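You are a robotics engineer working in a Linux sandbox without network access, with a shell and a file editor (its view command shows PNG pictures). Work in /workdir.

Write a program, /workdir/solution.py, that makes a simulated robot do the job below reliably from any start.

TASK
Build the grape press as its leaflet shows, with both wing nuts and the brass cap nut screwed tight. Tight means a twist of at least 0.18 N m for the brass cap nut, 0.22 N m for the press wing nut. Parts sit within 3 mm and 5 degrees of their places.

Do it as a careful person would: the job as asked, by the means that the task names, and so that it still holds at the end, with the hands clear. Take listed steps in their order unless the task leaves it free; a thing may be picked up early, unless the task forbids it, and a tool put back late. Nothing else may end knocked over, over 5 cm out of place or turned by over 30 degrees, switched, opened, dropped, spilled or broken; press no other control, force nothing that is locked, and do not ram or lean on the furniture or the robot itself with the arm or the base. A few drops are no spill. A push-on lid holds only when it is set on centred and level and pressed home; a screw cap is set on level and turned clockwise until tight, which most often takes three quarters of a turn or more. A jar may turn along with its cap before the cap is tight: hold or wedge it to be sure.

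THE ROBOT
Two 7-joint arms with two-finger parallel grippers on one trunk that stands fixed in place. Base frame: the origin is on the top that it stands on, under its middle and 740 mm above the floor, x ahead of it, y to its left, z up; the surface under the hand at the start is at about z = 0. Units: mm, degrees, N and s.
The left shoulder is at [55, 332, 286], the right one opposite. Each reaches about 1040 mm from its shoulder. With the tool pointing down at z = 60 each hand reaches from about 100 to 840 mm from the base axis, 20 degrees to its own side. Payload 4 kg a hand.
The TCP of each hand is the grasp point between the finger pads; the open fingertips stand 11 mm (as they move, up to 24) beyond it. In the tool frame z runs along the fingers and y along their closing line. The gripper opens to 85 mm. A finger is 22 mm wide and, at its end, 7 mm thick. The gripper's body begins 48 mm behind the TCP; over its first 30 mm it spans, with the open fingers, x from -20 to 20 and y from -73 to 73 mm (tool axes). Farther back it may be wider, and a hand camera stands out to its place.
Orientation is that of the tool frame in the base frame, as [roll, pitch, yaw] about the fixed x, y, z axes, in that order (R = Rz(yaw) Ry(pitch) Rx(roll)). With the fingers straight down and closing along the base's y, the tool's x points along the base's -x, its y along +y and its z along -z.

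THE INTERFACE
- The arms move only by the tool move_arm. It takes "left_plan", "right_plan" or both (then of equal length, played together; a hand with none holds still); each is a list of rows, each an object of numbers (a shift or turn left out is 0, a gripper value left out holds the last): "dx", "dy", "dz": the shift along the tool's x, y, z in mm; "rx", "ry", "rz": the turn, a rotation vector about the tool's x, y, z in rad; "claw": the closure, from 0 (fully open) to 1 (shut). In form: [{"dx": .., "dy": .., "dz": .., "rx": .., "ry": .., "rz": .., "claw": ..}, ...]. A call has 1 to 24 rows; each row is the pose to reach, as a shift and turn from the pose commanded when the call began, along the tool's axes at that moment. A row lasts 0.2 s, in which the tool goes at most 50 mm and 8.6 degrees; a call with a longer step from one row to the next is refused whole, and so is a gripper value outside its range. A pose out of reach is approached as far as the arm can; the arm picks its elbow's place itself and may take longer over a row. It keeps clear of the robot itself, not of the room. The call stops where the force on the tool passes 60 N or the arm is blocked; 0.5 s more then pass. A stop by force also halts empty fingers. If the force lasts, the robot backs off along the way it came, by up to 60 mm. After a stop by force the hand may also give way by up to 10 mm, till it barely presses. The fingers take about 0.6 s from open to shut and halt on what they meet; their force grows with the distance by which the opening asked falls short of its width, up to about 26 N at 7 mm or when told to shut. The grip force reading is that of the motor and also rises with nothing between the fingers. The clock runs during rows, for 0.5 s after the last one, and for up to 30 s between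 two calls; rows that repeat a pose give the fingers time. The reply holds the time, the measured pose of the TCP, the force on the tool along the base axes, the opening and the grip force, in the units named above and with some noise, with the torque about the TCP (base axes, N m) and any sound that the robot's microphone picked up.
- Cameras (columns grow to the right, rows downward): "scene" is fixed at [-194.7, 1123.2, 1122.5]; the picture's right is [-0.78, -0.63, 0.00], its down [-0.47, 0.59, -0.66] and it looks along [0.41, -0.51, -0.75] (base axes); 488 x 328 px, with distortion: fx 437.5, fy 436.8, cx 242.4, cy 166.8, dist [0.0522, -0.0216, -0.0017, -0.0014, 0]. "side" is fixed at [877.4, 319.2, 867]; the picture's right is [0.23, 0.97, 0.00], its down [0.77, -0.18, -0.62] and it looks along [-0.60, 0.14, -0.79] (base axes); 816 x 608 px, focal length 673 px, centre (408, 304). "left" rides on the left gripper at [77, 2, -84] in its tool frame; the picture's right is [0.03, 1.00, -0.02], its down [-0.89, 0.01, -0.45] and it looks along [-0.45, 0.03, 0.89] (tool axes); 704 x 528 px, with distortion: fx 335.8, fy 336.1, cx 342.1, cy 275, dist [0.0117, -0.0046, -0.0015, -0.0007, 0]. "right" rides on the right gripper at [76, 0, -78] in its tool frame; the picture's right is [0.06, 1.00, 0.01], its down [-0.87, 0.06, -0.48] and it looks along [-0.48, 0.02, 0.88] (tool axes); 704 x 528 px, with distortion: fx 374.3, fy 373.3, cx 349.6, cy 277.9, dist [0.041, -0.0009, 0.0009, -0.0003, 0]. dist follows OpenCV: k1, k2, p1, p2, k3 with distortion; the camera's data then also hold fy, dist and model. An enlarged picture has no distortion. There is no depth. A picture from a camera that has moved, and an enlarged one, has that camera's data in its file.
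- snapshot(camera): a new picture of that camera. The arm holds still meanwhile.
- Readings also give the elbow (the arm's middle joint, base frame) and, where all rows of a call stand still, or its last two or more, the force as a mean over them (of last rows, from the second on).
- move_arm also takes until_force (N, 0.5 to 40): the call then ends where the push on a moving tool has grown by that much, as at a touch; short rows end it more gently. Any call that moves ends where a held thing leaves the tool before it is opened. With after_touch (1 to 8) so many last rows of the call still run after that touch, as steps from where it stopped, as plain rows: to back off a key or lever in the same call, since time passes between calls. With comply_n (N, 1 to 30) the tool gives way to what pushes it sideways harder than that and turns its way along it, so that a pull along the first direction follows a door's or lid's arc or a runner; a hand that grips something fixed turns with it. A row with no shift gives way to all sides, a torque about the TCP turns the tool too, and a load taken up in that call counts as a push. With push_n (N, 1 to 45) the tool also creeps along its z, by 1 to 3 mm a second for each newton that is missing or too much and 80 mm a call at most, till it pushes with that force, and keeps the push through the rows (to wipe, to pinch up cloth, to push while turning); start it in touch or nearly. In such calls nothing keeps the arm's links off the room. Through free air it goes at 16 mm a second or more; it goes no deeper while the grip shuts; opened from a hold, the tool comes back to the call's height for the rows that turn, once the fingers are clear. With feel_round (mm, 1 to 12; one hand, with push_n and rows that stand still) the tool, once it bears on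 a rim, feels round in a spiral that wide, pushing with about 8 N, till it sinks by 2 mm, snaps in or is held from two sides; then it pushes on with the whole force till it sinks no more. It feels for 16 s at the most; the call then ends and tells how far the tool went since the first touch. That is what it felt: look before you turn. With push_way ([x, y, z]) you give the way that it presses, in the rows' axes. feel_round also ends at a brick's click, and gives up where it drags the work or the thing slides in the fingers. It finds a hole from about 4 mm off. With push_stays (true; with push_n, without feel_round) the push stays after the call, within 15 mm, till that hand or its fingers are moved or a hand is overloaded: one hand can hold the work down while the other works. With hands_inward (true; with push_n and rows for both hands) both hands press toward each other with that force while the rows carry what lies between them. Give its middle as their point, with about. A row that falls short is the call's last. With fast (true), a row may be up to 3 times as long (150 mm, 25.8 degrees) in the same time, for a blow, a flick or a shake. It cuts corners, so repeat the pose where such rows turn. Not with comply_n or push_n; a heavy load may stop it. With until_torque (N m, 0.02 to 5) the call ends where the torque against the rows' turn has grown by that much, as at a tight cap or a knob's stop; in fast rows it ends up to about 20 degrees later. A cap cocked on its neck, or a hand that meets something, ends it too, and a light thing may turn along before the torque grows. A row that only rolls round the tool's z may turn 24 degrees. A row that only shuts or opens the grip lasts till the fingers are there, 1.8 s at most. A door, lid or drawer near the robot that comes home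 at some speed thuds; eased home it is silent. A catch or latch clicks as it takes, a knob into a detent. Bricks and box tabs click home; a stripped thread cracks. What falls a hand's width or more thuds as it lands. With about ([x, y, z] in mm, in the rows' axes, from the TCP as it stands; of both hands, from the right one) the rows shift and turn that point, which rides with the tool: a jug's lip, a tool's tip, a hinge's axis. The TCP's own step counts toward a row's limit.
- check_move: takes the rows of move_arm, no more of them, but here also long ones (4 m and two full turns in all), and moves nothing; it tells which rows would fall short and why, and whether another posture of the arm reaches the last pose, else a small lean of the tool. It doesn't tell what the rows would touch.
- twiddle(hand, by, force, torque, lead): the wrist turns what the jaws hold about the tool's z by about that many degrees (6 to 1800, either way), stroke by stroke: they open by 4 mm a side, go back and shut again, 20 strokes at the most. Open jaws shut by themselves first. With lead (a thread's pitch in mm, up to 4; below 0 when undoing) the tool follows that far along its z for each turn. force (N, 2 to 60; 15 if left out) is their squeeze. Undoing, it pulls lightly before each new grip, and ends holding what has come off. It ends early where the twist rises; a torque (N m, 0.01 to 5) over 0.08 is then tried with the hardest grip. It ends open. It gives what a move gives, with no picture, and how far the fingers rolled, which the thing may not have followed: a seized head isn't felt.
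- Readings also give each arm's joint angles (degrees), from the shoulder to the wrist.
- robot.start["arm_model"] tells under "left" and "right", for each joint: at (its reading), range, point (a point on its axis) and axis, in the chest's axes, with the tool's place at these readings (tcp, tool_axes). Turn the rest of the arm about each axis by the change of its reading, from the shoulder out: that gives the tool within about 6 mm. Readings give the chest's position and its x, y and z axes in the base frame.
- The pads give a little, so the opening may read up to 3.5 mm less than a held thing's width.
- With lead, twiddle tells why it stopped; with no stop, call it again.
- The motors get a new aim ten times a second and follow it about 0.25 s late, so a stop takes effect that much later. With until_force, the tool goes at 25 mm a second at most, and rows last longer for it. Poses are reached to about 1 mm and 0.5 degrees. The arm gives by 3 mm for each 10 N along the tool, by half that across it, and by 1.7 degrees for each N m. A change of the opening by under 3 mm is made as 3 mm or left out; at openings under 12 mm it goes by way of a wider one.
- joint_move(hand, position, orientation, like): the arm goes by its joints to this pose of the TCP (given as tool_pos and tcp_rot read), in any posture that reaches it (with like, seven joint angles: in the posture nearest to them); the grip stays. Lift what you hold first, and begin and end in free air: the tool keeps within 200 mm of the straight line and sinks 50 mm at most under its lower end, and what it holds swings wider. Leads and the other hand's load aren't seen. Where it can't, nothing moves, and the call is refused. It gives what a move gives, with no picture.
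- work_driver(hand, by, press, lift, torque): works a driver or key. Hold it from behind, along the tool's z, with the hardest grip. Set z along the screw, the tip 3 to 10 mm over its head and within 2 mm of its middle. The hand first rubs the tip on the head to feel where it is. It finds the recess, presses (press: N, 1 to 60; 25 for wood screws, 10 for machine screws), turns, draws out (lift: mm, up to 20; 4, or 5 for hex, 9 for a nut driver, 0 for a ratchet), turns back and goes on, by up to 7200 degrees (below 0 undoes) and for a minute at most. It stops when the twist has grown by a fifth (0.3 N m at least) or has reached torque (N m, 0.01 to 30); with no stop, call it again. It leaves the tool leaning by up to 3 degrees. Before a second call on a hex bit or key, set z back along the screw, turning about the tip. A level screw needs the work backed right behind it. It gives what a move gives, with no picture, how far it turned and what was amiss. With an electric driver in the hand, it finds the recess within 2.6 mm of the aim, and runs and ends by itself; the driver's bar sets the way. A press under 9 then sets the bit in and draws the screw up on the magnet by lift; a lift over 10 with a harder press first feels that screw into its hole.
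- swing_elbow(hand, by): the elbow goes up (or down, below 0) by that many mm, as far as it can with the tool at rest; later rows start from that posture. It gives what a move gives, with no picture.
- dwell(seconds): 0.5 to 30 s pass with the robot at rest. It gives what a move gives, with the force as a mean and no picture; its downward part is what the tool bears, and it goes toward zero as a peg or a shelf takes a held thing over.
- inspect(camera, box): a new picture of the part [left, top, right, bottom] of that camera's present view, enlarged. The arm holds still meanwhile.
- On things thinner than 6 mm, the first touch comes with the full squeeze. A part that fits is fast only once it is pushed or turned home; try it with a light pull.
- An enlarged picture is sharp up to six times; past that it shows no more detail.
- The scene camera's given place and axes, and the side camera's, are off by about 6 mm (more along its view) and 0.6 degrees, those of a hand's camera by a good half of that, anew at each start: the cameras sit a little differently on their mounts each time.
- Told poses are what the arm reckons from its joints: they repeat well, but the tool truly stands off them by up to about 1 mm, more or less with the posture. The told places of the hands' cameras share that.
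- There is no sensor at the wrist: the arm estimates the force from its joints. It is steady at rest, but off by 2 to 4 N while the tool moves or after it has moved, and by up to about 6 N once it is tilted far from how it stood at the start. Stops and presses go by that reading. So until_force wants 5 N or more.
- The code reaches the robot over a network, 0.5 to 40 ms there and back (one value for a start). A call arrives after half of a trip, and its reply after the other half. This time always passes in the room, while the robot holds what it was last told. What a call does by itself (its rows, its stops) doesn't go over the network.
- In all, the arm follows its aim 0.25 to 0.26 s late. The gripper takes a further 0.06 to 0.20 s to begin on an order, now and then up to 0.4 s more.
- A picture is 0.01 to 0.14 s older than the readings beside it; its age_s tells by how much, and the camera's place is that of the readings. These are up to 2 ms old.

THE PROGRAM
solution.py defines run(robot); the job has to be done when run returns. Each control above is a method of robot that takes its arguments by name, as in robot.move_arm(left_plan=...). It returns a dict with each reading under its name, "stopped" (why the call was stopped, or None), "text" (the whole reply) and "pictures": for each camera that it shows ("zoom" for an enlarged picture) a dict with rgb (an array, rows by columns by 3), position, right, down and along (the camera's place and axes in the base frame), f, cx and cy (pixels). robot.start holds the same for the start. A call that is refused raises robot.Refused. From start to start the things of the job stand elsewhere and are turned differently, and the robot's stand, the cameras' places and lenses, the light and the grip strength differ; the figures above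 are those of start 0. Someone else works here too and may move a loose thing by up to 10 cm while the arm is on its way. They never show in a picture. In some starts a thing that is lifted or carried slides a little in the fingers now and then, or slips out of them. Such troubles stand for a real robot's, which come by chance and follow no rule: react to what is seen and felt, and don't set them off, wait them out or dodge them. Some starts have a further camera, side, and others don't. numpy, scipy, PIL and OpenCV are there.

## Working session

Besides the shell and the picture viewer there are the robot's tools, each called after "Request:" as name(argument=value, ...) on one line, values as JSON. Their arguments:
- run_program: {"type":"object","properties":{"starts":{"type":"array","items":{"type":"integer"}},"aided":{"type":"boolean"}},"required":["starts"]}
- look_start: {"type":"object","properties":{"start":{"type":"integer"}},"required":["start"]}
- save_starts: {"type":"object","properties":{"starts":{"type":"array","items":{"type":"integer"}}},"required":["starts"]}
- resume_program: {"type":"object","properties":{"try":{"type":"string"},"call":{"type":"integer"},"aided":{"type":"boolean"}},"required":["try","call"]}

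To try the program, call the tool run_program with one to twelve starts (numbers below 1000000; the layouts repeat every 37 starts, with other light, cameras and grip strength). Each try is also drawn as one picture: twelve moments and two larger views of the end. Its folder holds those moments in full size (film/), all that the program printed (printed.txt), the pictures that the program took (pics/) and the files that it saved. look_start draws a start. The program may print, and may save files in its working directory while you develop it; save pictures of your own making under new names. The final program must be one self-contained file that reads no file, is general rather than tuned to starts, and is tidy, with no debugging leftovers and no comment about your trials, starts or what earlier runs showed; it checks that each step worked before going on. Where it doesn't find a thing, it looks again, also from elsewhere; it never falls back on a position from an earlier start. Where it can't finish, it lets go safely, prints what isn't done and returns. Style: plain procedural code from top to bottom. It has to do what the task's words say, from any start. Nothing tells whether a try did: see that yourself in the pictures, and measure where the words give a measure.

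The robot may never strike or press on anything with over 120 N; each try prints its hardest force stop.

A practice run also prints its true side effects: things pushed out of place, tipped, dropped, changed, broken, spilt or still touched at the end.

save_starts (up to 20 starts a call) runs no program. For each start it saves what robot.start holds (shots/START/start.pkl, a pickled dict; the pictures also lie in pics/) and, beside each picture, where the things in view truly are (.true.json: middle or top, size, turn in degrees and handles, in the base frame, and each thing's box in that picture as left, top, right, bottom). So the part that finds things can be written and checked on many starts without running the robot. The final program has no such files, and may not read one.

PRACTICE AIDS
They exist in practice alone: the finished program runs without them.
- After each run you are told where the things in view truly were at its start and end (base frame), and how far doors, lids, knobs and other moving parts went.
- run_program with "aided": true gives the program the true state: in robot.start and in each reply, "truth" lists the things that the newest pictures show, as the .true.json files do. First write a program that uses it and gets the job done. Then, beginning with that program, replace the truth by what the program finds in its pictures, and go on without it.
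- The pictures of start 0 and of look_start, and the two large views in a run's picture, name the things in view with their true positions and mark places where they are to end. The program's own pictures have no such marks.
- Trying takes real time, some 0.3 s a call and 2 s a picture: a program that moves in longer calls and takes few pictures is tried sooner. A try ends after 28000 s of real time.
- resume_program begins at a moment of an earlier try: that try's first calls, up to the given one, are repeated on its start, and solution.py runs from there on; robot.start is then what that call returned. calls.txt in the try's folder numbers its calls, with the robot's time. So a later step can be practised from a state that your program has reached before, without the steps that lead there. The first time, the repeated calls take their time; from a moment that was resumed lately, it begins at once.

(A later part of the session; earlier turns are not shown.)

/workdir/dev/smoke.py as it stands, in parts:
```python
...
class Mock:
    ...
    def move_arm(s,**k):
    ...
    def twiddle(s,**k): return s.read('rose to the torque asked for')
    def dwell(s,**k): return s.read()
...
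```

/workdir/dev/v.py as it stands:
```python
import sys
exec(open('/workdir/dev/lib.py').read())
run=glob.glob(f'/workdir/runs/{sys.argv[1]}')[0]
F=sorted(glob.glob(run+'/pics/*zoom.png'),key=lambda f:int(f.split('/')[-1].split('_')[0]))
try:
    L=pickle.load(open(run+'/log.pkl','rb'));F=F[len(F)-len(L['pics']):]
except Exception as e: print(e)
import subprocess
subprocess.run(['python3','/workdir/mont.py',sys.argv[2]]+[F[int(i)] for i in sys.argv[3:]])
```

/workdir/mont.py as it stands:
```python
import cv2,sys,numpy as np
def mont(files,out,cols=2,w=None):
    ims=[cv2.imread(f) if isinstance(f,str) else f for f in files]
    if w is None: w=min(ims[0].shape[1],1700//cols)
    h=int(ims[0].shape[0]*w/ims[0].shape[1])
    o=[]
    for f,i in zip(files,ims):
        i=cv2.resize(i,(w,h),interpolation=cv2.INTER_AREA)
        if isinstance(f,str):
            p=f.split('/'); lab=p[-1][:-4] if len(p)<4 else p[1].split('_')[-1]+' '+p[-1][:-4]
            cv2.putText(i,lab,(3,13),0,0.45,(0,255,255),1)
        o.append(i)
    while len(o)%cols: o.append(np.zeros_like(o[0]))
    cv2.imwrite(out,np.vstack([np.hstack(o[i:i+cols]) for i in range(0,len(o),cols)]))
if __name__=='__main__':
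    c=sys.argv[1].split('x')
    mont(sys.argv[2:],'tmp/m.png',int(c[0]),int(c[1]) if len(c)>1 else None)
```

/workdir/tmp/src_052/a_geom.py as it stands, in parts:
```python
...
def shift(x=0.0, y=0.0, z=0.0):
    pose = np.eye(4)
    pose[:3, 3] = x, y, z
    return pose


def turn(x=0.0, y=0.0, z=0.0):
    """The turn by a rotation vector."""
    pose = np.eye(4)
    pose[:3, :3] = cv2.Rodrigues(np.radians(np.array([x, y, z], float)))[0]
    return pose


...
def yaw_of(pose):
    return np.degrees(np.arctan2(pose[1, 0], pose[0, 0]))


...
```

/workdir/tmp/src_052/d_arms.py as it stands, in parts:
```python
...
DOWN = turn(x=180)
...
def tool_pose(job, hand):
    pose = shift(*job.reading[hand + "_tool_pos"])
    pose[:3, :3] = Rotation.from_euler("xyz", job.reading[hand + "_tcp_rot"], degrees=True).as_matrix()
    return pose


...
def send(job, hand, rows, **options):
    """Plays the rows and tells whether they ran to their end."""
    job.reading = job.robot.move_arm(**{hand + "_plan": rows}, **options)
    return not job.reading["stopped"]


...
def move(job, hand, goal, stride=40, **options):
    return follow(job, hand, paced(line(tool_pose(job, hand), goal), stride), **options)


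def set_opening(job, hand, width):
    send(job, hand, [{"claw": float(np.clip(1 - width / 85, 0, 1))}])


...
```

```bash
cd /workdir; for s in 123 127 131; do sed -n '/^#18 /,$p' runs/054_start$s/printed.txt | cut -c1-200 | grep -v '^ *$' | grep -v straighten; done
```

```text
#18 call 716 cap nut
[t1322 w1630 p182] TAKE cap nut (314.3 209.6 -5.3 y0.0 l0.0) right cost 13.4 w 24 tilt 20 (312.8 209.4 22.6 y-170.0 l20.0) -> (437.2 58.8 22.8 y-40.0 l20.0)
   guide p182 0.38 sh 1.00 [-3.3  0.8  1.4] [ 0.   0.2 -2. ]
   sight p182 True 0.74 sh 1.00 [ 1.4 -1.3 -0.4] [ 0. -0.  0.]
   guide p183 0.62 sh 1.00 [-0.2 -0.  -0.6] [ 0. -0.  0.]
   took t1357.4 True w -0.3 31.5 [1.9, -0.2, 2.3]
   short -1.8 [ 0.8 -0.3]
   guide p184 0.50 sh 1.00 [-2.7  0.6  2.3] [-0.  -0.1  0. ]
   sight p184 True 0.81 sh 1.00 [0.5 0.6 0.3] [-0. -0.  0.]
[t1380 w1672 p185] TAKE cap nut (436.0 59.5 -6.6 y129.9 l0.2) left cost 0.5 w 24 tilt 0 (436.1 59.4 19.4 y-160.1 l0.2) -> (411.2 309.9 213.0 y123.2 l0.0)
   guide p185 0.55 sh 1.00 [ 0.6 -1.5  1.5] [-0. -0. -2.]
   sight p185 True 0.83 sh 1.00 [ 0.  -1.1  0.5] [-0.  0.  0.]
   guide p186 0.83 sh 1.00 [-0.3  0.2  0.7] [-0.1  0.  -0. ]
   took t1407.6 True w -0.0 31.5 [1.2, 1.1, -0.6]
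   base p187 0.54 sh 0.54 [ 0.5 -0.2  0. ] [-0.  0.  0.]
   held p189 0.57 sh 0.86 [ 0.2 -0.3 -0.4] [0. 0. 0.] w -0.3
   !send c764 t1429.5 left 5 until_force row 5: touch (411.2 310.6 218.2 y123.1 l0.1) 
   short 5.2 [-0.1  0.4]
   tight True the twist at the wrist rose to the torque asked for
   sight p191 True 0.80 sh 0.88 [ 0.4 -0.1 -0. ] [ 0.3 -0.5 -0. ]
[t1627 w2058 p192] END
#18 call 756 cap nut
[t1375 w1742 p184] TAKE cap nut (269.9 -248.8 -5.2 y0.0 l0.0) left cost 0.5 w 25 tilt 0 (269.9 -248.8 20.8 y10.0 l0.0) -> (389.2 7.2 220.8 y49.1 l0.1)
   guide p184 0.37 sh 1.00 [ 1.5 -0.4  0.7] [-0.  -0.1  0. ]
   sight p184 True 0.79 sh 1.00 [ 1.1  0.7 -0.6] [ 0.  0. -0.]
   guide p185 0.80 sh 1.00 [-0.1 -0.  -1.2] [ 0. -0.  2.]
   took t1398.5 True w -0.2 31.7 [0.4, -0.5, 0.9]
   base p186 0.50 sh 0.53 [-1.1  0.   0.3] [ 0.   0.  -0.2]
   held p188 0.57 sh 0.97 [-2.1 -0.4 -2.4] [-1.2  0.9 -0.1] w -0.2
   short 3.8 [ 0.3 -0.4]
   tight False None
   sight p189 False 0.33 sh 1.00 [-0.2 -0.3 -0. ] [ 2.2 -0.2  0.1]
[t1656 w2213 p193]   NOTE search [ 271. -248.] p190 0.01/1.0 [ 268 -247    1] L0
[t1726 w2291 p200]   NOTE search [390.   6.] p193 0.42/0.5 [299  13  22] L83 p197 0.44/0.7 [295  12   8] L90
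[t1726 w2291 p200]   found again cap nut (295.2 17.8 7.8 y-178.7 l90.0)
Not done, as the cap nut is out of reach. Still to be fitted: cap nut
[t1736 w2301 p200] END
#18 call 775 cap nut
[t1420 w1900 p193] TAKE cap nut (71.9 -108.4 -8.8 y0.0 l0.0) left cost 1.0 w 24 tilt 0 (71.9 -108.4 17.3 y170.0 l0.0) -> (357.4 116.5 212.6 y54.8 l0.0)
   guide p193 0.43 sh 1.00 [-1.5 -0.4  1. ] [-0.   0.1 -0. ]
   sight p193 True 0.81 sh 1.00 [-0.8 -1.  -0.4] [ 0. -0.  0.]
   guide p194 0.77 sh 1.00 [-0.2 -0.3 -0.7] [0. 0. 2.]
   took t1434.5 True w 0.1 31.0 [0.0, -0.2, -3.1]
   base p195 0.53 sh 0.54 [-1.4  0.   0.2] [-0.  -0.  -0.1]
   held p197 0.67 sh 0.95 [ 0.3 -0.3 -0.5] [-0.  -0.3 -0. ] w 0.1
   !send c796 t1454.0 left 6 until_force row 6: touch (357.0 117.3 217.9 y54.6 l0.4) 
   short 3.7 [-0.5 -0.4]
   tight False None
   sight p198 False 0.27 sh 1.00 [-0.2 -0.1 -0.1] [ 1.8 -0.1 -0.1]
[t1723 w2480 p202]   NOTE search [  71. -110.] p199 0.02/1.0 [  68 -110   -3] L0
[t1802 w2565 p209]   NOTE search [357. 118.] p202 0.49/0.5 [270 110  13] L100 p206 0.48/0.7 [268 113   5] L90
[t1802 w2565 p209]   found again cap nut (267.4 118.5 4.5 y4.8 l90.0)
Not done, as the cap nut is out of reach. Still to be fitted: cap nut
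[t1812 w2573 p209] END
```

```bash
cd /workdir; for s in 127 131 123; do grep -B2 -A1 twiddle runs/054_start$s/calls.txt | tr '\n' ';' | cut -c1-900; echo; done; python3 dev/v.py 054_start127 3x600 185 186 188 189 193 197; cp tmp/m.png tmp/m1.png; python3 dev/v.py 054_start131 3x600 194 195 197 198 202 206; ls runs/054_start131/film
```

```text
778 1411.9 s move_arm;779 1412.6 s move_arm;780 1461.1 s twiddle;781 1461.9 s move_arm;782 1511.3 s twiddle;783 1512.1 s move_arm;784 1570.3 s twiddle;785 1571.0 s move_arm;786 1614.4 s twiddle;787 1615.1 s move_arm;788 1617.2 s twiddle;789 1617.9 s move_arm;790 1619.9 s twiddle;791 1620.7 s move_arm;792 1622.7 s twiddle;793 1623.5 s move_arm;794 1625.5 s twiddle;795 1626.2 s move_arm;796 1628.3 s twiddle;797 1629.0 s move_arm;798 1631.0 s twiddle;799 1631.8 s move_arm;

795 1452.0 s move_arm;796 1454.0 s move_arm;797 1502.3 s twiddle;798 1503.0 s move_arm;799 1552.2 s twiddle;800 1553.0 s move_arm;801 1618.6 s twiddle;802 1619.3 s move_arm;803 1672.6 s twiddle;804 1673.4 s move_arm;805 1675.4 s twiddle;806 1676.2 s move_arm;807 1678.2 s twiddle;808 1679.0 s move_arm;809 1681.0 s twiddle;810 1681.8 s move_arm;811 1683.8 s twiddle;812 1684.6 s move_arm;813 1686.6 s twiddle;814 1687.4 s move_arm;815 1689.4 s twiddle;816 1690.2 s move_arm;

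763 1427.6 s move_arm;764 1429.5 s move_arm;765 1476.1 s twiddle;766 1476.8 s move_arm;767 1525.5 s twiddle;768 1526.3 s move_arm;769 1583.0 s twiddle;770 1583.7 s move_arm;771 1598.9 s twiddle;772 1599.7 s move_arm;773 1610.8 s twiddle;774 1610.8 s inspect;

00_0s.png
01_53s.png
02_107s.png
03_180s.png
04_284s.png
05_393s.png
06_612s.png
07_807s.png
08_997s.png
09_1235s.png
10_1446s.png
11_1812s.png
```

View /workdir/tmp/m1.png

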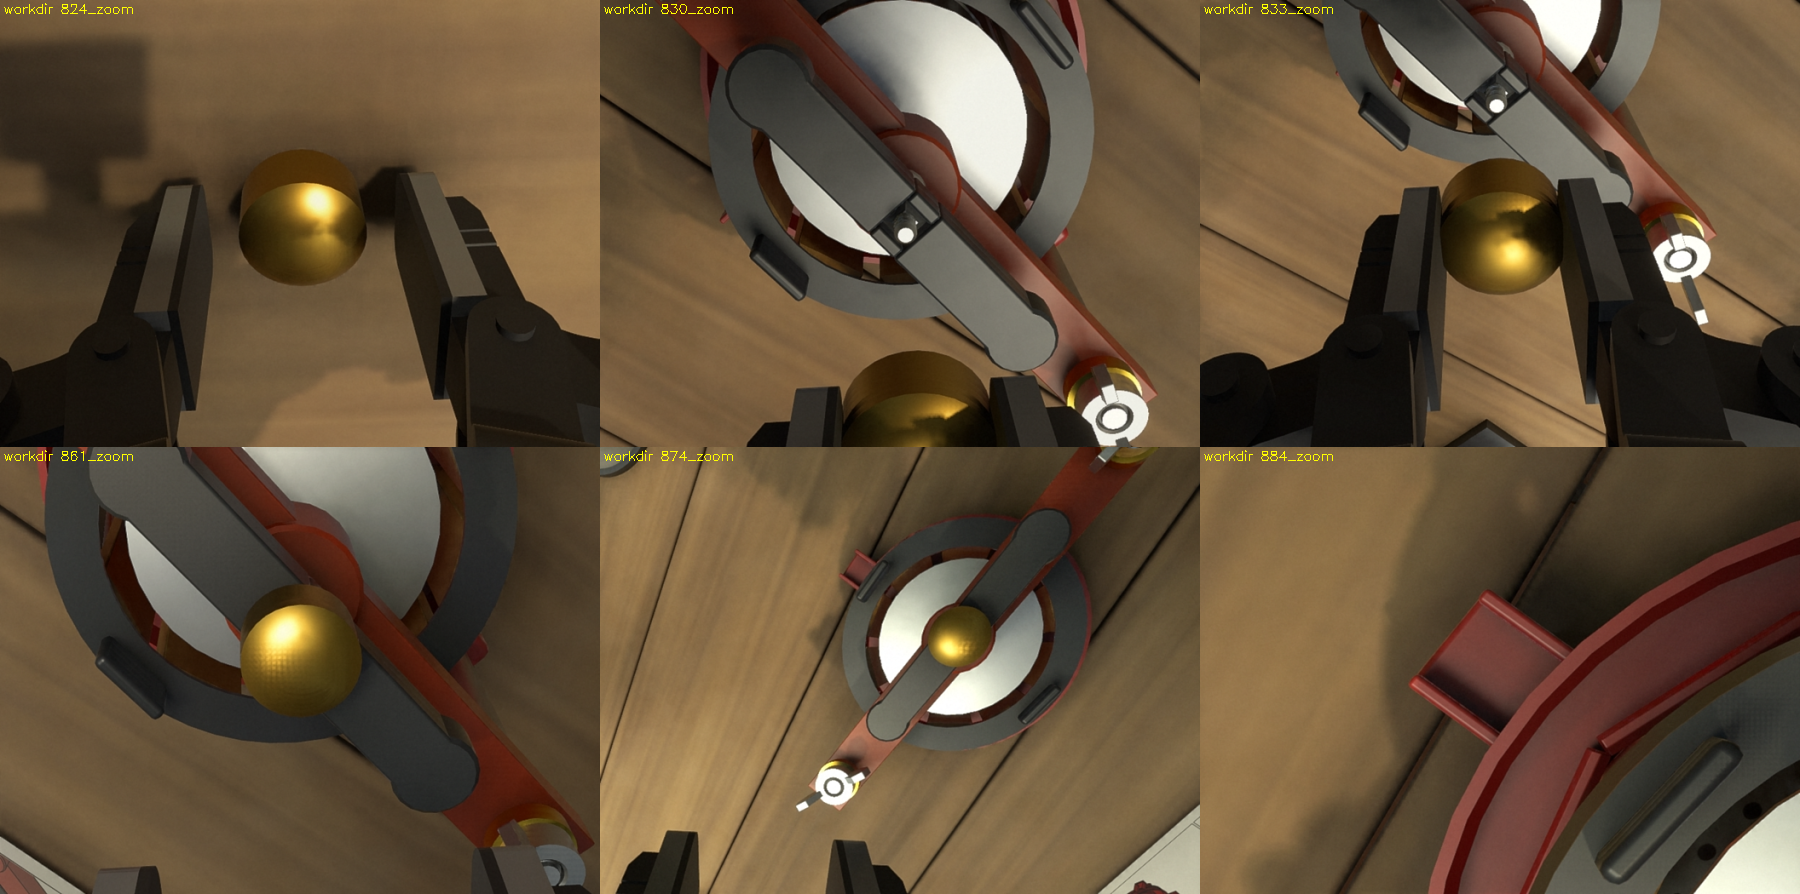

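View /workdir/tmp/m.png

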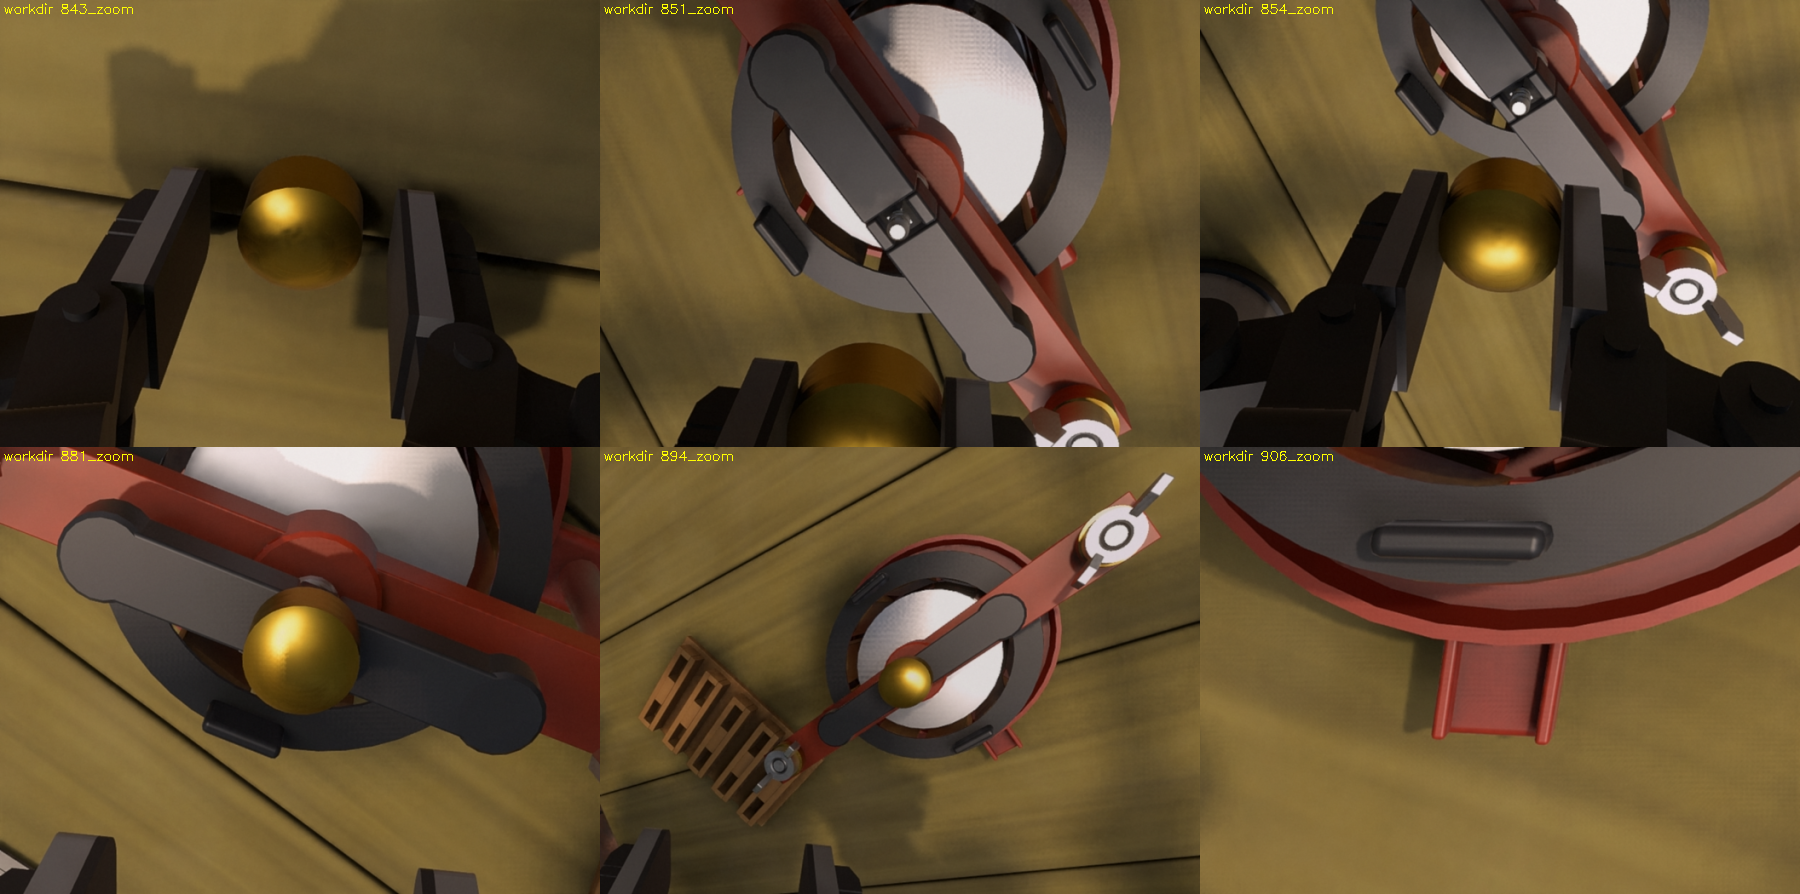

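```bash
cd /workdir
cat > solution.py <<'E'
def run(robot):
    def p(r): print(r['time_s'],r['left_tool_pos'],r['left_tcp_rot'],r['left_grip_width'],r['left_force'],r['stopped'],[l for l in r['text'].split('\n') if not l.startswith(('left_','right_','chest','time'))])
    p(robot.start)
    for i in range(6):
        r=robot.twiddle(hand='left',by=680,force=20,torque=.35,lead=1.0);p(r)
        r=robot.move_arm(left_plan=[{'dz':-max(0,212.6+4+.7-r['left_tool_pos'][2])}]);p(r)
E
```

```text
(no output)
```

Request:
resume_program(try="054_start131", call=796)

```text
start 131: the program ran to its end; ended at 1683 s after 12 calls; force stops 0; side effects: gp knob is still touched; picture: runs/055_start131/film.png
truly, at the start (base frame, mm): grape press base middle [347.0, 117.0, 82.0], turned -85.0 degrees; strainer disc middle [238.0, -86.0, 2.0], turned 173.0 degrees; oak stave middle [310.0, 348.0, 47.0], turned 108.0 degrees; oak stave middle [348.0, 360.0, 47.0], turned 108.0 degrees; oak stave middle [385.0, 373.0, 47.0], turned 108.0 degrees; oak stave middle [423.0, 385.0, 47.0], turned -72.0 degrees; oak stave middle [460.0, 397.0, 47.0], turned 108.0 degrees; oak stave middle [329.0, 289.0, 47.0], turned 108.0 degrees; oak stave middle [367.0, 301.0, 47.0], turned 108.0 degrees; oak stave middle [404.0, 314.0, 47.0], turned 105.0 degrees; oak stave middle [442.0, 326.0, 47.0], turned 108.0 degrees; oak stave middle [480.0, 338.0, 47.0], turned 108.0 degrees; basket hoop middle [431.0, -136.0, 6.0], turned -76.0 degrees; press crossbar middle [531.0, 239.0, 38.0], turned -117.0 degrees; spindle handle middle [495.0, 30.0, -3.0], turned 89.0 degrees; thick washer middle [72.0, 89.0, -5.0], turned 137.0 degrees
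truly, at the end (base frame, mm): grape press base middle [347.0, 116.0, 82.0], turned -85.0 degrees; strainer disc middle [358.0, 118.0, 30.0], turned -161.0 degrees; oak stave middle [307.0, 96.0, 66.0], turned -67.0 degrees; oak stave middle [385.0, 164.0, 66.0], turned -31.0 degrees; oak stave middle [407.0, 139.0, 66.0], turned 113.0 degrees; oak stave middle [329.0, 71.0, 66.0], turned -31.0 degrees; oak stave middle [353.0, 171.0, 66.0], turned 5.0 degrees; oak stave middle [362.0, 63.0, 66.0], turned -175.0 degrees; oak stave middle [410.0, 105.0, 66.0], turned -103.0 degrees; oak stave middle [393.0, 77.0, 66.0], turned 41.0 degrees; oak stave middle [321.0, 158.0, 66.0], turned 41.0 degrees; oak stave middle [304.0, 129.0, 66.0], turned 77.0 degrees; basket hoop middle [357.0, 117.0, 116.0], turned 94.0 degrees; press crossbar middle [357.0, 117.0, 146.0], turned 95.0 degrees; spindle handle middle [357.0, 117.0, 180.0], turned -85.0 degrees; thick washer middle [349.0, 212.0, 160.0], turned -88.0 degrees
1454.0 [357.2, 117.2, 218.0] [-179.8, -0.3, 54.6] 24.4 [0.6, -0.6, -1.0] stopped in row 6 (left hand): the force on the tool changed by as much as was asked; the commanded pose now lies on the row's line, as far along as the tool got ["left joints allow a turn about the tool's z of: [270.0, -160.0]", "stopped in row 6 (left hand): the force on the tool changed by as much as was asked; the commanded pose now lies on the row's line, as far along as the tool got"]
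1502.5 [357.1, 116.6, 215.8] [-179.6, 0.6, -86.1] 36.4 [-0.4, 0.1, -1.8] None ['fingers rolled: 680.0', 'strokes: 5']
1503.3 [357.0, 116.5, 218.0] [-179.6, 0.6, -86.1] 36.4 [-0.1, -0.4, -2.2] None ["left joints allow a turn about the tool's z of: [200.0, -300.0]"]
1552.6 [357.9, 116.5, 216.0] [179.2, -0.2, 133.5] 37.2 [0.6, -0.7, -2.0] None ['fingers rolled: 680.0', 'strokes: 5']
1553.3 [357.2, 116.6, 217.3] [179.2, -0.2, 133.5] 37.2 [-0.9, -2.0, -1.4] None ["left joints allow a turn about the tool's z of: [60.0, -360.0]"]
1613.0 [356.3, 116.8, 214.9] [179.0, 0.4, 173.3] 36.7 [-0.6, 0.1, -3.0] None ['fingers rolled: 680.0', 'strokes: 5']
1613.8 [356.5, 116.9, 217.3] [179.0, 0.5, 173.3] 36.7 [0.4, 0.2, -1.5] None ["left joints allow a turn about the tool's z of: [100.0, -330.0]"]
1676.9 [356.8, 116.1, 226.5] [179.0, 1.1, -169.0] 0.0 [0.0, -0.8, -1.5] the grip shut on nothing ['fingers rolled: 378.0', 'strokes: 6', 'stopped: the grip shut on nothing']
1677.6 [356.8, 116.1, 226.5] [179.0, 1.1, -169.0] 0.0 [0.0, -0.6, -1.8] None ["left joints allow a turn about the tool's z of: [120.0, -310.0]"]
1679.7 [356.8, 116.1, 226.5] [179.0, 1.1, -169.0] 0.0 [0.1, -0.8, -1.6] the jaws are shut, and hold nothing ['fingers rolled: 0.0', 'strokes: 0', 'stopped: the jaws are shut, and hold nothing']
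1680.4 [356.9, 116.1, 226.5] [179.0, 1.1, -169.0] 0.0 [0.1, -0.8, -1.7] None ["left joints allow a turn about the tool's z of: [120.0, -310.0]"]
1682.4 [356.9, 116.1, 226.5] [179.0, 1.1, -169.0] 0.0 [0.0, -0.8, -1.6] the jaws are shut, and hold nothing ['fingers rolled: 0.0', 'strokes: 0', 'stopped: the jaws are shut, and hold nothing']
1683.2 [356.9, 116.1, 226.5] [179.0, 1.1, -169.0] 0.0 [0.1, -0.8, -1.7] None ["left joints allow a turn about the tool's z of: [120.0, -310.0]"]
```

```bash
cd /workdir; cat > tmp/x.py <<'E'
def run(robot):
    job=new_job_(robot)
    def p(r): print(r['time_s'],r['left_tool_pos'],r['left_tcp_rot'],r['left_grip_width'],r['left_force'],r['stopped'],[l for l in r['text'].split('\n') if l.startswith(('fing','strok'))])
    def at(z):
        h=tool_pose(job,'left');move(job,'left',shift(357.1,116.8,212.6+z)@turn(z=yaw_of(h))@DOWN)
    n=0
    for i in range(24):
        at(2)
        r=job.reading=robot.twiddle(hand='left',by=140,force=20,torque=.35,lead=1.0);p(r)
        n+=bool(r['stopped'])
        if n==2: break
    for z in (0,1,2,3,4,5,6):
        set_opening(job,'left',36);at(z)
        r=job.reading=robot.twiddle(hand='left',by=60,force=20,torque=.35,lead=1.0);print(z,end=' ');p(r)
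def new_job_(robot): return Record(robot=robot,reading=robot.start)
E
cat src/*.py tmp/x.py > solution.py
```

```text
(no output)
```

Request:
resume_program(try="054_start131", call=796)

```text
start 131: the program ran to its end; ended at 2054 s after 69 calls; force stops 0; side effects: none; picture: runs/056_start131/film.png
truly, at the start (base frame, mm): grape press base middle [347.0, 117.0, 82.0], turned -85.0 degrees; strainer disc middle [238.0, -86.0, 2.0], turned 173.0 degrees; oak stave middle [310.0, 348.0, 47.0], turned 108.0 degrees; oak stave middle [348.0, 360.0, 47.0], turned 108.0 degrees; oak stave middle [385.0, 373.0, 47.0], turned 108.0 degrees; oak stave middle [423.0, 385.0, 47.0], turned -72.0 degrees; oak stave middle [460.0, 397.0, 47.0], turned 108.0 degrees; oak stave middle [329.0, 289.0, 47.0], turned 108.0 degrees; oak stave middle [367.0, 301.0, 47.0], turned 108.0 degrees; oak stave middle [404.0, 314.0, 47.0], turned 105.0 degrees; oak stave middle [442.0, 326.0, 47.0], turned 108.0 degrees; oak stave middle [480.0, 338.0, 47.0], turned 108.0 degrees; basket hoop middle [431.0, -136.0, 6.0], turned -76.0 degrees; press crossbar middle [531.0, 239.0, 38.0], turned -117.0 degrees; spindle handle middle [495.0, 30.0, -3.0], turned 89.0 degrees; thick washer middle [72.0, 89.0, -5.0], turned 137.0 degrees
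truly, at the end (base frame, mm): grape press base middle [347.0, 116.0, 82.0], turned -85.0 degrees; strainer disc middle [358.0, 118.0, 30.0], turned -161.0 degrees; oak stave middle [307.0, 96.0, 66.0], turned -67.0 degrees; oak stave middle [385.0, 164.0, 66.0], turned -31.0 degrees; oak stave middle [407.0, 139.0, 66.0], turned 113.0 degrees; oak stave middle [329.0, 71.0, 66.0], turned -31.0 degrees; oak stave middle [353.0, 171.0, 66.0], turned 5.0 degrees; oak stave middle [362.0, 63.0, 66.0], turned -175.0 degrees; oak stave middle [410.0, 105.0, 66.0], turned -103.0 degrees; oak stave middle [393.0, 77.0, 66.0], turned 41.0 degrees; oak stave middle [321.0, 158.0, 66.0], turned 41.0 degrees; oak stave middle [304.0, 130.0, 66.0], turned 77.0 degrees; basket hoop middle [357.0, 117.0, 116.0], turned 94.0 degrees; press crossbar middle [357.0, 118.0, 146.0], turned 95.0 degrees; spindle handle middle [356.0, 117.0, 180.0], turned -86.0 degrees; thick washer middle [349.0, 212.0, 160.0], turned -88.0 degrees
okes: 2']
1647.0 [356.8, 117.1, 214.5] [179.6, 0.0, 133.8] 37.2 [0.6, -1.6, -3.1] None ['fingers rolled: 140.0', 'strokes: 3']
1663.7 [357.2, 117.2, 214.8] [180.0, -0.2, 113.7] 36.7 [-2.3, -1.1, -0.8] None ['fingers rolled: 140.0', 'strokes: 2']
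1680.6 [357.5, 116.3, 213.8] [180.0, 0.2, 93.8] 36.4 [0.1, -1.1, -1.2] None ['fingers rolled: 140.0', 'strokes: 2']
1712.5 [357.5, 116.7, 214.8] [-179.9, 0.3, 134.5] 36.7 [-0.6, 0.8, -1.8] None ['fingers rolled: 140.0', 'strokes: 4']
1731.7 [358.0, 116.0, 214.9] [-179.9, 0.0, 114.2] 36.1 [-2.0, -0.4, -2.8] None ['fingers rolled: 140.0', 'strokes: 2']
1750.9 [357.1, 116.7, 215.2] [-180.0, 0.2, 94.3] 36.4 [0.0, -1.0, -1.6] None ['fingers rolled: 140.0', 'strokes: 2']
1775.8 [357.2, 116.9, 214.9] [179.8, -0.3, 134.5] 37.2 [-1.8, -0.4, -2.7] None ['fingers rolled: 140.0', 'strokes: 3']
1795.0 [357.4, 116.8, 215.1] [-179.8, 0.2, 114.4] 36.1 [-0.5, -0.4, -0.7] None ['fingers rolled: 140.0', 'strokes: 2']
1815.6 [357.2, 116.6, 214.5] [179.7, 0.3, 94.6] 36.4 [-1.3, -1.5, -1.6] None ['fingers rolled: 140.0', 'strokes: 2']
1841.2 [357.2, 117.0, 215.5] [-179.9, 0.1, 134.8] 37.2 [-0.1, -0.7, -2.2] None ['fingers rolled: 140.0', 'strokes: 3']
1861.4 [357.1, 117.2, 214.7] [-180.0, 0.1, 115.0] 37.2 [-1.3, -0.5, -1.5] None ['fingers rolled: 140.0', 'strokes: 2']
1881.2 [357.5, 117.1, 215.1] [179.8, 0.4, 94.9] 36.4 [-1.1, -0.5, -1.5] None ['fingers rolled: 140.0', 'strokes: 2']
1906.3 [356.9, 116.9, 215.1] [179.4, 0.0, 135.1] 37.2 [1.3, -0.9, -1.3] None ['fingers rolled: 140.0', 'strokes: 3']
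1926.5 [357.3, 116.9, 214.7] [-180.0, 0.1, 115.2] 36.7 [-1.5, -1.5, -1.4] None ['fingers rolled: 140.0', 'strokes: 2']
0 1941.6 [357.0, 116.9, 212.9] [179.9, 0.2, 100.0] 36.4 [0.1, -0.3, -2.0] None ['fingers rolled: 60.0', 'strokes: 1']
1 1956.7 [357.4, 116.4, 214.6] [-179.6, -0.1, 101.2] 37.5 [-0.8, -0.6, -3.1] None ['fingers rolled: 60.0', 'strokes: 1']
2 1980.1 [356.9, 117.2, 215.2] [-179.9, 0.2, 142.8] 37.5 [-1.2, -0.9, -2.6] None ['fingers rolled: 60.0', 'strokes: 2']
3 1996.3 [357.0, 117.1, 214.9] [-180.0, -0.2, 144.5] 37.5 [-0.4, -1.4, -1.5] None ['fingers rolled: 60.0', 'strokes: 2']
4 2013.1 [357.5, 116.8, 218.2] [180.0, 0.1, 145.8] 36.1 [-0.8, -1.1, -1.4] None ['fingers rolled: 60.0', 'strokes: 2']
5 2037.4 [357.4, 117.2, 217.9] [179.8, -0.2, 145.8] 36.1 [-2.0, -1.2, -1.3] None ['fingers rolled: 60.0', 'strokes: 3']
6 2054.2 [356.6, 116.9, 219.6] [179.8, 0.2, 146.8] 36.1 [-1.1, -0.7, -0.8] None ['fingers rolled: 60.0', 'strokes: 2']
```

```bash
cd /workdir; head -12 runs/056_start131/printed.txt; grep -c . runs/056_start131/calls.txt; sed -n '826,834p' runs/056_start131/calls.txt; grep -h "^   tight .* the" runs/0[45]*/printed.txt | sort | uniq -c; cat > tmp/x.py <<'E'
def run(robot):
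    job=new_job_(robot)
    def p(r): print(r['time_s'],r['left_tool_pos'][2],r['left_tcp_rot'][2],r['left_grip_width'],r['left_gripper_force'],r['left_torque'],r['stopped'],[l for l in r['text'].split('\n') if l.startswith(('fing','strok'))])
    def at(z,yaw=None):
        h=tool_pose(job,'left');move(job,'left',shift(357.1,116.8,212.6+z)@turn(z=yaw_of(h) if yaw is None else yaw)@DOWN)
    for z in (1,4):
      for tq in (.2,.25,.28,.31):
        for f in (20,60):
            set_opening(job,'left',36);at(z,-170)
            r=job.reading=robot.twiddle(hand='left',by=60,force=f,torque=tq,lead=1.0);print(z,tq,f,end=' ');p(r)
    set_opening(job,'left',36);at(1,-170);set_opening(job,'left',0);p(job.reading)
    for i in range(5):
        send(job,'left',[{'rz':.07}]*4);p(job.reading)
def new_job_(robot): return Record(robot=robot,reading=robot.start)
E
cat src/*.py tmp/x.py > solution.py
```

```text
1463.0 [357.1, 117.2, 214.6] [-180.0, -0.1, -85.2] 37.5 [0.0, -0.3, -0.6] None ['fingers rolled: 140.0', 'strokes: 2']
1472.2 [357.1, 117.3, 214.1] [179.8, -0.1, 134.9] 37.5 [0.2, 0.0, -1.3] None ['fingers rolled: 140.0', 'strokes: 2']
1490.4 [357.2, 117.2, 214.0] [179.9, 0.1, 114.7] 36.7 [-0.6, -1.1, -0.4] None ['fingers rolled: 140.0', 'strokes: 2']
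1507.2 [357.4, 117.8, 214.7] [179.8, 0.2, 94.6] 36.4 [-0.3, -0.4, -1.5] None ['fingers rolled: 140.0', 'strokes: 2']
1531.6 [357.1, 117.1, 214.5] [179.6, 0.1, 134.4] 37.2 [0.0, -1.4, -1.6] None ['fingers rolled: 140.0', 'strokes: 3']
1547.9 [357.4, 116.5, 214.3] [179.9, 0.1, 114.3] 36.4 [-0.4, -0.8, -2.5] None ['fingers rolled: 140.0', 'strokes: 2']
1565.1 [357.3, 116.9, 213.7] [-180.0, -0.1, 94.4] 36.7 [-0.3, 0.1, -2.0] None ['fingers rolled: 140.0', 'strokes: 2']
1588.8 [357.1, 117.1, 214.5] [179.8, -0.3, 134.2] 36.1 [1.4, -1.2, -1.1] None ['fingers rolled: 140.0', 'strokes: 3']
1605.5 [357.3, 116.8, 214.8] [-179.9, -0.1, 114.1] 36.1 [1.4, 0.4, -1.6] None ['fingers rolled: 140.0', 'strokes: 2']
1622.7 [357.2, 117.0, 214.2] [-180.0, 0.0, 94.0] 36.4 [-0.2, 0.1, -2.5] None ['fingers rolled: 140.0', 'strokes: 2']
1647.0 [356.8, 117.1, 214.5] [179.6, 0.0, 133.8] 37.2 [0.6, -1.6, -3.1] None ['fingers rolled: 140.0', 'strokes: 3']
1663.7 [357.2, 117.2, 214.8] [180.0, -0.2, 113.7] 36.7 [-2.3, -1.1, -0.8] None ['fingers rolled: 140.0', 'strokes: 2']
865
826 1731.7 s twiddle
827 1732.4 s move_arm
828 1750.9 s twiddle
829 1751.7 s move_arm
830 1775.8 s twiddle
831 1776.6 s move_arm
832 1795.0 s twiddle
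833 1795.8 s move_arm
834 1815.6 s twiddle
      2    tight True it turns too hard, or the strokes slip, at about 0.32 N m
     33    tight True the twist at the wrist rose to the torque asked for
```

Request:
resume_program(try="056_start131", call=830)

```text
start 131: the program ran to its end; ended at 1998 s after 56 calls; force stops 0; side effects: gp knob is still touched; picture: runs/057_start131/film.png
truly, at the start (base frame, mm): grape press base middle [347.0, 117.0, 82.0], turned -85.0 degrees; strainer disc middle [238.0, -86.0, 2.0], turned 173.0 degrees; oak stave middle [310.0, 348.0, 47.0], turned 108.0 degrees; oak stave middle [348.0, 360.0, 47.0], turned 108.0 degrees; oak stave middle [385.0, 373.0, 47.0], turned 108.0 degrees; oak stave middle [423.0, 385.0, 47.0], turned -72.0 degrees; oak stave middle [460.0, 397.0, 47.0], turned 108.0 degrees; oak stave middle [329.0, 289.0, 47.0], turned 108.0 degrees; oak stave middle [367.0, 301.0, 47.0], turned 108.0 degrees; oak stave middle [404.0, 314.0, 47.0], turned 105.0 degrees; oak stave middle [442.0, 326.0, 47.0], turned 108.0 degrees; oak stave middle [480.0, 338.0, 47.0], turned 108.0 degrees; basket hoop middle [431.0, -136.0, 6.0], turned -76.0 degrees; press crossbar middle [531.0, 239.0, 38.0], turned -117.0 degrees; spindle handle middle [495.0, 30.0, -3.0], turned 89.0 degrees; thick washer middle [72.0, 89.0, -5.0], turned 137.0 degrees
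truly, at the end (base frame, mm): grape press base middle [347.0, 116.0, 82.0], turned -85.0 degrees; strainer disc middle [358.0, 118.0, 30.0], turned -161.0 degrees; oak stave middle [307.0, 96.0, 66.0], turned -67.0 degrees; oak stave middle [385.0, 164.0, 66.0], turned -31.0 degrees; oak stave middle [407.0, 139.0, 66.0], turned 113.0 degrees; oak stave middle [329.0, 71.0, 66.0], turned -31.0 degrees; oak stave middle [353.0, 171.0, 66.0], turned 5.0 degrees; oak stave middle [362.0, 63.0, 66.0], turned -175.0 degrees; oak stave middle [410.0, 105.0, 66.0], turned -103.0 degrees; oak stave middle [393.0, 77.0, 66.0], turned 41.0 degrees; oak stave middle [321.0, 158.0, 66.0], turned 41.0 degrees; oak stave middle [304.0, 130.0, 66.0], turned 77.0 degrees; basket hoop middle [357.0, 117.0, 116.0], turned 94.0 degrees; press crossbar middle [357.0, 117.0, 146.0], turned 95.0 degrees; spindle handle middle [356.0, 117.0, 180.0], turned -86.0 degrees; thick washer middle [349.0, 212.0, 160.0], turned -88.0 degrees
1 0.2 20 1791.6 213.2 168.3 36.7 0.1 [0.3, -0.03, 0.0] the twist at the wrist rose to the torque asked for ['fingers rolled: 17.0', 'strokes: 2']
1 0.2 60 1807.8 213.4 169.3 36.7 0.1 [0.01, 0.02, 0.25] the twist at the wrist rose to the torque asked for ['fingers rolled: 17.0', 'strokes: 2']
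1 0.25 20 1816.5 214.3 130.1 37.2 0.1 [0.18, -0.13, 0.04] None ['fingers rolled: 60.0', 'strokes: 1']
1 0.25 60 1827.3 213.4 130.1 36.7 0.1 [0.06, -0.13, 0.06] None ['fingers rolled: 60.0', 'strokes: 1']
1 0.28 20 1837.9 213.5 130.0 36.7 0.0 [0.08, 0.08, -0.01] None ['fingers rolled: 60.0', 'strokes: 1']
1 0.28 60 1848.2 213.6 130.1 36.7 0.1 [0.16, -0.13, 0.09] None ['fingers rolled: 60.0', 'strokes: 1']
1 0.31 20 1858.5 213.5 130.0 37.2 0.0 [0.08, -0.19, 0.13] None ['fingers rolled: 60.0', 'strokes: 1']
1 0.31 60 1868.8 213.0 129.6 37.2 0.0 [0.08, -0.04, 0.21] None ['fingers rolled: 60.0', 'strokes: 1']
4 0.2 20 1883.2 217.7 -172.5 36.1 0.2 [0.07, -0.1, 0.08] the twist at the wrist rose to the torque asked for ['fingers rolled: 2.0', 'strokes: 2']
4 0.2 60 1897.3 218.1 -171.5 36.1 0.1 [0.03, -0.1, 0.1] the twist at the wrist rose to the torque asked for ['fingers rolled: 1.0', 'strokes: 2']
4 0.25 20 1914.4 215.1 127.8 37.2 0.1 [0.12, -0.14, 0.08] None ['fingers rolled: 60.0', 'strokes: 2']
4 0.25 60 1925.8 218.0 130.4 36.1 0.0 [0.14, -0.15, 0.0] None ['fingers rolled: 60.0', 'strokes: 1']
4 0.28 20 1944.7 215.3 129.6 37.2 0.0 [0.05, -0.11, 0.13] None ['fingers rolled: 60.0', 'strokes: 2']
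4 0.28 60 1956.2 218.1 129.9 36.1 0.1 [0.0, -0.29, 0.02] None ['fingers rolled: 60.0', 'strokes: 1']
4 0.31 20 1975.8 218.0 167.4 37.2 0.0 [-0.06, -0.15, 0.16] None ['fingers rolled: 60.0', 'strokes: 2']
4 0.31 60 1986.6 218.0 130.0 36.1 0.1 [0.06, -0.02, 0.03] None ['fingers rolled: 60.0', 'strokes: 1']
1990.9 213.4 -169.9 24.4 30.7 [0.09, -0.16, 0.18] None []
1992.2 213.5 -173.6 24.4 30.8 [0.04, -0.13, 0.08] None []
1993.5 213.5 -177.7 24.4 30.2 [0.06, -0.08, 0.12] None []
1994.9 213.5 178.2 24.4 31.0 [-0.02, -0.2, 0.31] None []
1996.2 213.5 174.1 24.1 30.9 [-0.14, -0.19, 0.16] None []
1997.6 213.5 170.4 24.1 30.5 [0.07, -0.23, 0.11] None []
```

```bash
cd /workdir; cat > tmp/x.py <<'E'
def run(robot):
    job=new_job_(robot)
    def p(r): print(r['time_s'],r['left_tool_pos'][2],r['left_tcp_rot'][2],r['left_grip_width'],r['left_gripper_force'],r['left_force'],r['left_torque'],r['stopped'] or '',*[l for l in r['text'].split('\n') if l.startswith(('fing','strok'))])
    def at(z,yaw=None):
        h=tool_pose(job,'left');move(job,'left',shift(357.1,116.8,212.6+z)@turn(z=yaw_of(h) if yaw is None else yaw)@DOWN)
    set_opening(job,'left',36);at(7,-170);set_opening(job,'left',0);p(job.reading)
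    for i in range(7):
        send(job,'left',[{'dz':2}]*6);p(job.reading)
    send(job,'left',[{'dz':-8}]*2)
    for z in (-1,1):
      for tq in (.21,.22,.23,.24):
        set_opening(job,'left',36);at(z,-170)
        r=job.reading=robot.twiddle(hand='left',by=40,force=60,torque=tq);print(z,tq,end=' ');p(r)
    for speed in (.02,.1,.4):
      set_opening(job,'left',36);at(0,-170);set_opening(job,'left',0);p(robot.dwell(seconds=5))
      n=min(24,int(1.2/speed))
      send(job,'left',[{'rz':speed*(i+1)} for i in range(n)]);p(job.reading);p(robot.dwell(seconds=1));p(robot.dwell(seconds=5))
def new_job_(robot): return Record(robot=robot,reading=robot.start)
E
cat src/*.py tmp/x.py > solution.py
```

```text
(no output)
```

Request:
resume_program(try="056_start131", call=830)

```text
start 131: the program ran to its end; ended at 1971 s after 56 calls; force stops 0; side effects: gp knob is still touched; picture: runs/058_start131/film.png
truly, at the start (base frame, mm): grape press base middle [347.0, 117.0, 82.0], turned -85.0 degrees; strainer disc middle [238.0, -86.0, 2.0], turned 173.0 degrees; oak stave middle [310.0, 348.0, 47.0], turned 108.0 degrees; oak stave middle [348.0, 360.0, 47.0], turned 108.0 degrees; oak stave middle [385.0, 373.0, 47.0], turned 108.0 degrees; oak stave middle [423.0, 385.0, 47.0], turned -72.0 degrees; oak stave middle [460.0, 397.0, 47.0], turned 108.0 degrees; oak stave middle [329.0, 289.0, 47.0], turned 108.0 degrees; oak stave middle [367.0, 301.0, 47.0], turned 108.0 degrees; oak stave middle [404.0, 314.0, 47.0], turned 105.0 degrees; oak stave middle [442.0, 326.0, 47.0], turned 108.0 degrees; oak stave middle [480.0, 338.0, 47.0], turned 108.0 degrees; basket hoop middle [431.0, -136.0, 6.0], turned -76.0 degrees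; press crossbar middle [531.0, 239.0, 38.0], turned -117.0 degrees; spindle handle middle [495.0, 30.0, -3.0], turned 89.0 degrees; thick washer middle [72.0, 89.0, -5.0], turned 137.0 degrees
truly, at the end (base frame, mm): grape press base middle [347.0, 116.0, 82.0], turned -85.0 degrees; strainer disc middle [358.0, 118.0, 30.0], turned -161.0 degrees; oak stave middle [307.0, 96.0, 66.0], turned -67.0 degrees; oak stave middle [385.0, 164.0, 66.0], turned -31.0 degrees; oak stave middle [407.0, 139.0, 66.0], turned 113.0 degrees; oak stave middle [329.0, 71.0, 66.0], turned -31.0 degrees; oak stave middle [353.0, 171.0, 66.0], turned 5.0 degrees; oak stave middle [362.0, 63.0, 66.0], turned -175.0 degrees; oak stave middle [410.0, 105.0, 66.0], turned -103.0 degrees; oak stave middle [393.0, 77.0, 66.0], turned 41.0 degrees; oak stave middle [321.0, 158.0, 66.0], turned 41.0 degrees; oak stave middle [304.0, 129.0, 66.0], turned 77.0 degrees; basket hoop middle [357.0, 117.0, 116.0], turned 94.0 degrees; press crossbar middle [357.0, 117.0, 146.0], turned 95.0 degrees; spindle handle middle [356.0, 117.0, 180.0], turned -85.0 degrees; thick washer middle [349.0, 212.0, 160.0], turned -88.0 degrees
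1780.1 219.6 -170.1 24.1 30.8 [0.4, -0.7, -1.2] [-0.13, 0.12, 0.07] 
1781.8 219.6 -170.1 24.1 31.1 [0.0, -0.3, 3.0] [0.03, 0.15, -0.03] 
1783.5 219.6 -170.1 24.1 30.7 [-1.0, 1.2, 8.6] [0.05, 0.2, 0.03] 
1785.3 219.6 -170.1 24.1 30.5 [-2.0, 2.2, 13.6] [0.15, 0.18, 0.04] 
1787.0 219.0 -170.1 24.1 30.7 [-1.6, 2.3, 16.3] [0.16, 0.27, 0.09] 
1788.7 217.8 -170.1 24.1 30.9 [-2.3, 3.5, 17.4] [0.16, 0.06, 0.09] 
1790.5 217.7 -170.1 24.1 31.4 [-3.3, 4.5, 22.4] [0.12, 0.1, 0.14] 
1792.2 217.7 -170.1 24.1 30.3 [-4.0, 5.6, 27.1] [0.13, 0.1, 0.14] 
-1 0.21 1801.9 210.9 149.8 37.5 0.0 [-0.5, -1.2, -0.8] [0.15, -0.11, 0.16]  fingers rolled: 40.0 strokes: 1
-1 0.22 1818.2 211.5 167.9 36.7 0.1 [-0.4, -0.4, -2.2] [-0.02, -0.02, 0.0] the twist at the wrist rose to the torque asked for fingers rolled: 17.0 strokes: 2
-1 0.23 1837.0 212.0 147.8 37.5 0.1 [-1.4, -1.1, -1.1] [0.13, -0.14, 0.01]  fingers rolled: 40.0 strokes: 2
-1 0.24 1846.1 211.8 149.8 37.5 0.1 [-0.6, 0.2, -1.8] [-0.07, -0.06, 0.12]  fingers rolled: 40.0 strokes: 1
1 0.21 1863.8 212.9 150.0 37.2 0.1 [-0.8, -1.0, -1.1] [0.14, -0.09, 0.07]  fingers rolled: 40.0 strokes: 2
1 0.22 1880.2 214.3 170.0 36.7 0.0 [-1.7, -0.6, -1.9] [0.13, -0.2, 0.14] the twist at the wrist rose to the torque asked for fingers rolled: 18.0 strokes: 2
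1 0.23 1896.4 213.8 170.0 36.7 0.1 [-1.0, -0.7, -2.7] [0.05, -0.11, 0.06] the twist at the wrist rose to the torque asked for fingers rolled: 21.0 strokes: 2
1 0.24 1912.4 213.1 167.7 36.7 0.0 [-1.5, -0.2, -0.4] [-0.06, -0.21, 0.03] the twist at the wrist rose to the torque asked for fingers rolled: 17.0 strokes: 2
1921.1 212.6 -170.0 24.4 30.8 [-1.0, 0.7, -1.2] [-0.24, -0.13, 0.2] 
1926.5 212.6 163.1 24.4 30.9 [-1.8, -2.8, -0.6] [0.3, -0.17, 0.29] 
1928.0 212.6 162.9 24.4 30.3 [-1.6, -2.6, -0.3] [0.41, -0.18, 0.15] 
1933.5 212.6 162.8 24.4 31.0 [-1.8, -2.3, -0.5] [0.35, -0.2, 0.15] 
1942.9 212.7 -170.2 24.4 30.4 [-1.7, 1.7, -1.9] [0.21, -0.03, 0.15] 
1945.6 213.2 126.9 24.4 30.4 [-1.7, -0.9, -2.5] [-0.04, -0.19, 0.3] 
1947.1 213.2 126.8 24.4 31.1 [-1.7, -0.5, -2.5] [-0.01, -0.21, 0.21] 
1952.7 213.2 126.8 24.4 30.5 [-1.6, -0.5, -2.7] [0.0, -0.22, 0.17] 
1962.6 212.2 -170.2 24.4 30.3 [-1.0, 1.9, -1.1] [0.39, -0.06, 0.12] 
1963.7 213.5 144.4 24.4 30.7 [-2.4, 3.3, 1.0] [0.0, 0.01, 0.2] 
1965.2 213.5 144.4 24.4 30.5 [-2.4, 3.8, 1.4] [-0.05, 0.02, 0.17] 
1970.7 213.5 144.3 24.4 30.6 [-2.0, 3.4, 1.0] [0.1, 0.05, 0.12]
```

```bash
cd /workdir; head -12 runs/058_start131/printed.txt
```

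```text
1780.1 219.6 -170.1 24.1 30.8 [0.4, -0.7, -1.2] [-0.13, 0.12, 0.07] 
1781.8 219.6 -170.1 24.1 31.1 [0.0, -0.3, 3.0] [0.03, 0.15, -0.03] 
1783.5 219.6 -170.1 24.1 30.7 [-1.0, 1.2, 8.6] [0.05, 0.2, 0.03] 
1785.3 219.6 -170.1 24.1 30.5 [-2.0, 2.2, 13.6] [0.15, 0.18, 0.04] 
1787.0 219.0 -170.1 24.1 30.7 [-1.6, 2.3, 16.3] [0.16, 0.27, 0.09] 
1788.7 217.8 -170.1 24.1 30.9 [-2.3, 3.5, 17.4] [0.16, 0.06, 0.09] 
1790.5 217.7 -170.1 24.1 31.4 [-3.3, 4.5, 22.4] [0.12, 0.1, 0.14] 
1792.2 217.7 -170.1 24.1 30.3 [-4.0, 5.6, 27.1] [0.13, 0.1, 0.14] 
-1 0.21 1801.9 210.9 149.8 37.5 0.0 [-0.5, -1.2, -0.8] [0.15, -0.11, 0.16]  fingers rolled: 40.0 strokes: 1
-1 0.22 1818.2 211.5 167.9 36.7 0.1 [-0.4, -0.4, -2.2] [-0.02, -0.02, 0.0] the twist at the wrist rose to the torque asked for fingers rolled: 17.0 strokes: 2
-1 0.23 1837.0 212.0 147.8 37.5 0.1 [-1.4, -1.1, -1.1] [0.13, -0.14, 0.01]  fingers rolled: 40.0 strokes: 2
-1 0.24 1846.1 211.8 149.8 37.5 0.1 [-0.6, 0.2, -1.8] [-0.07, -0.06, 0.12]  fingers rolled: 40.0 strokes: 1
```

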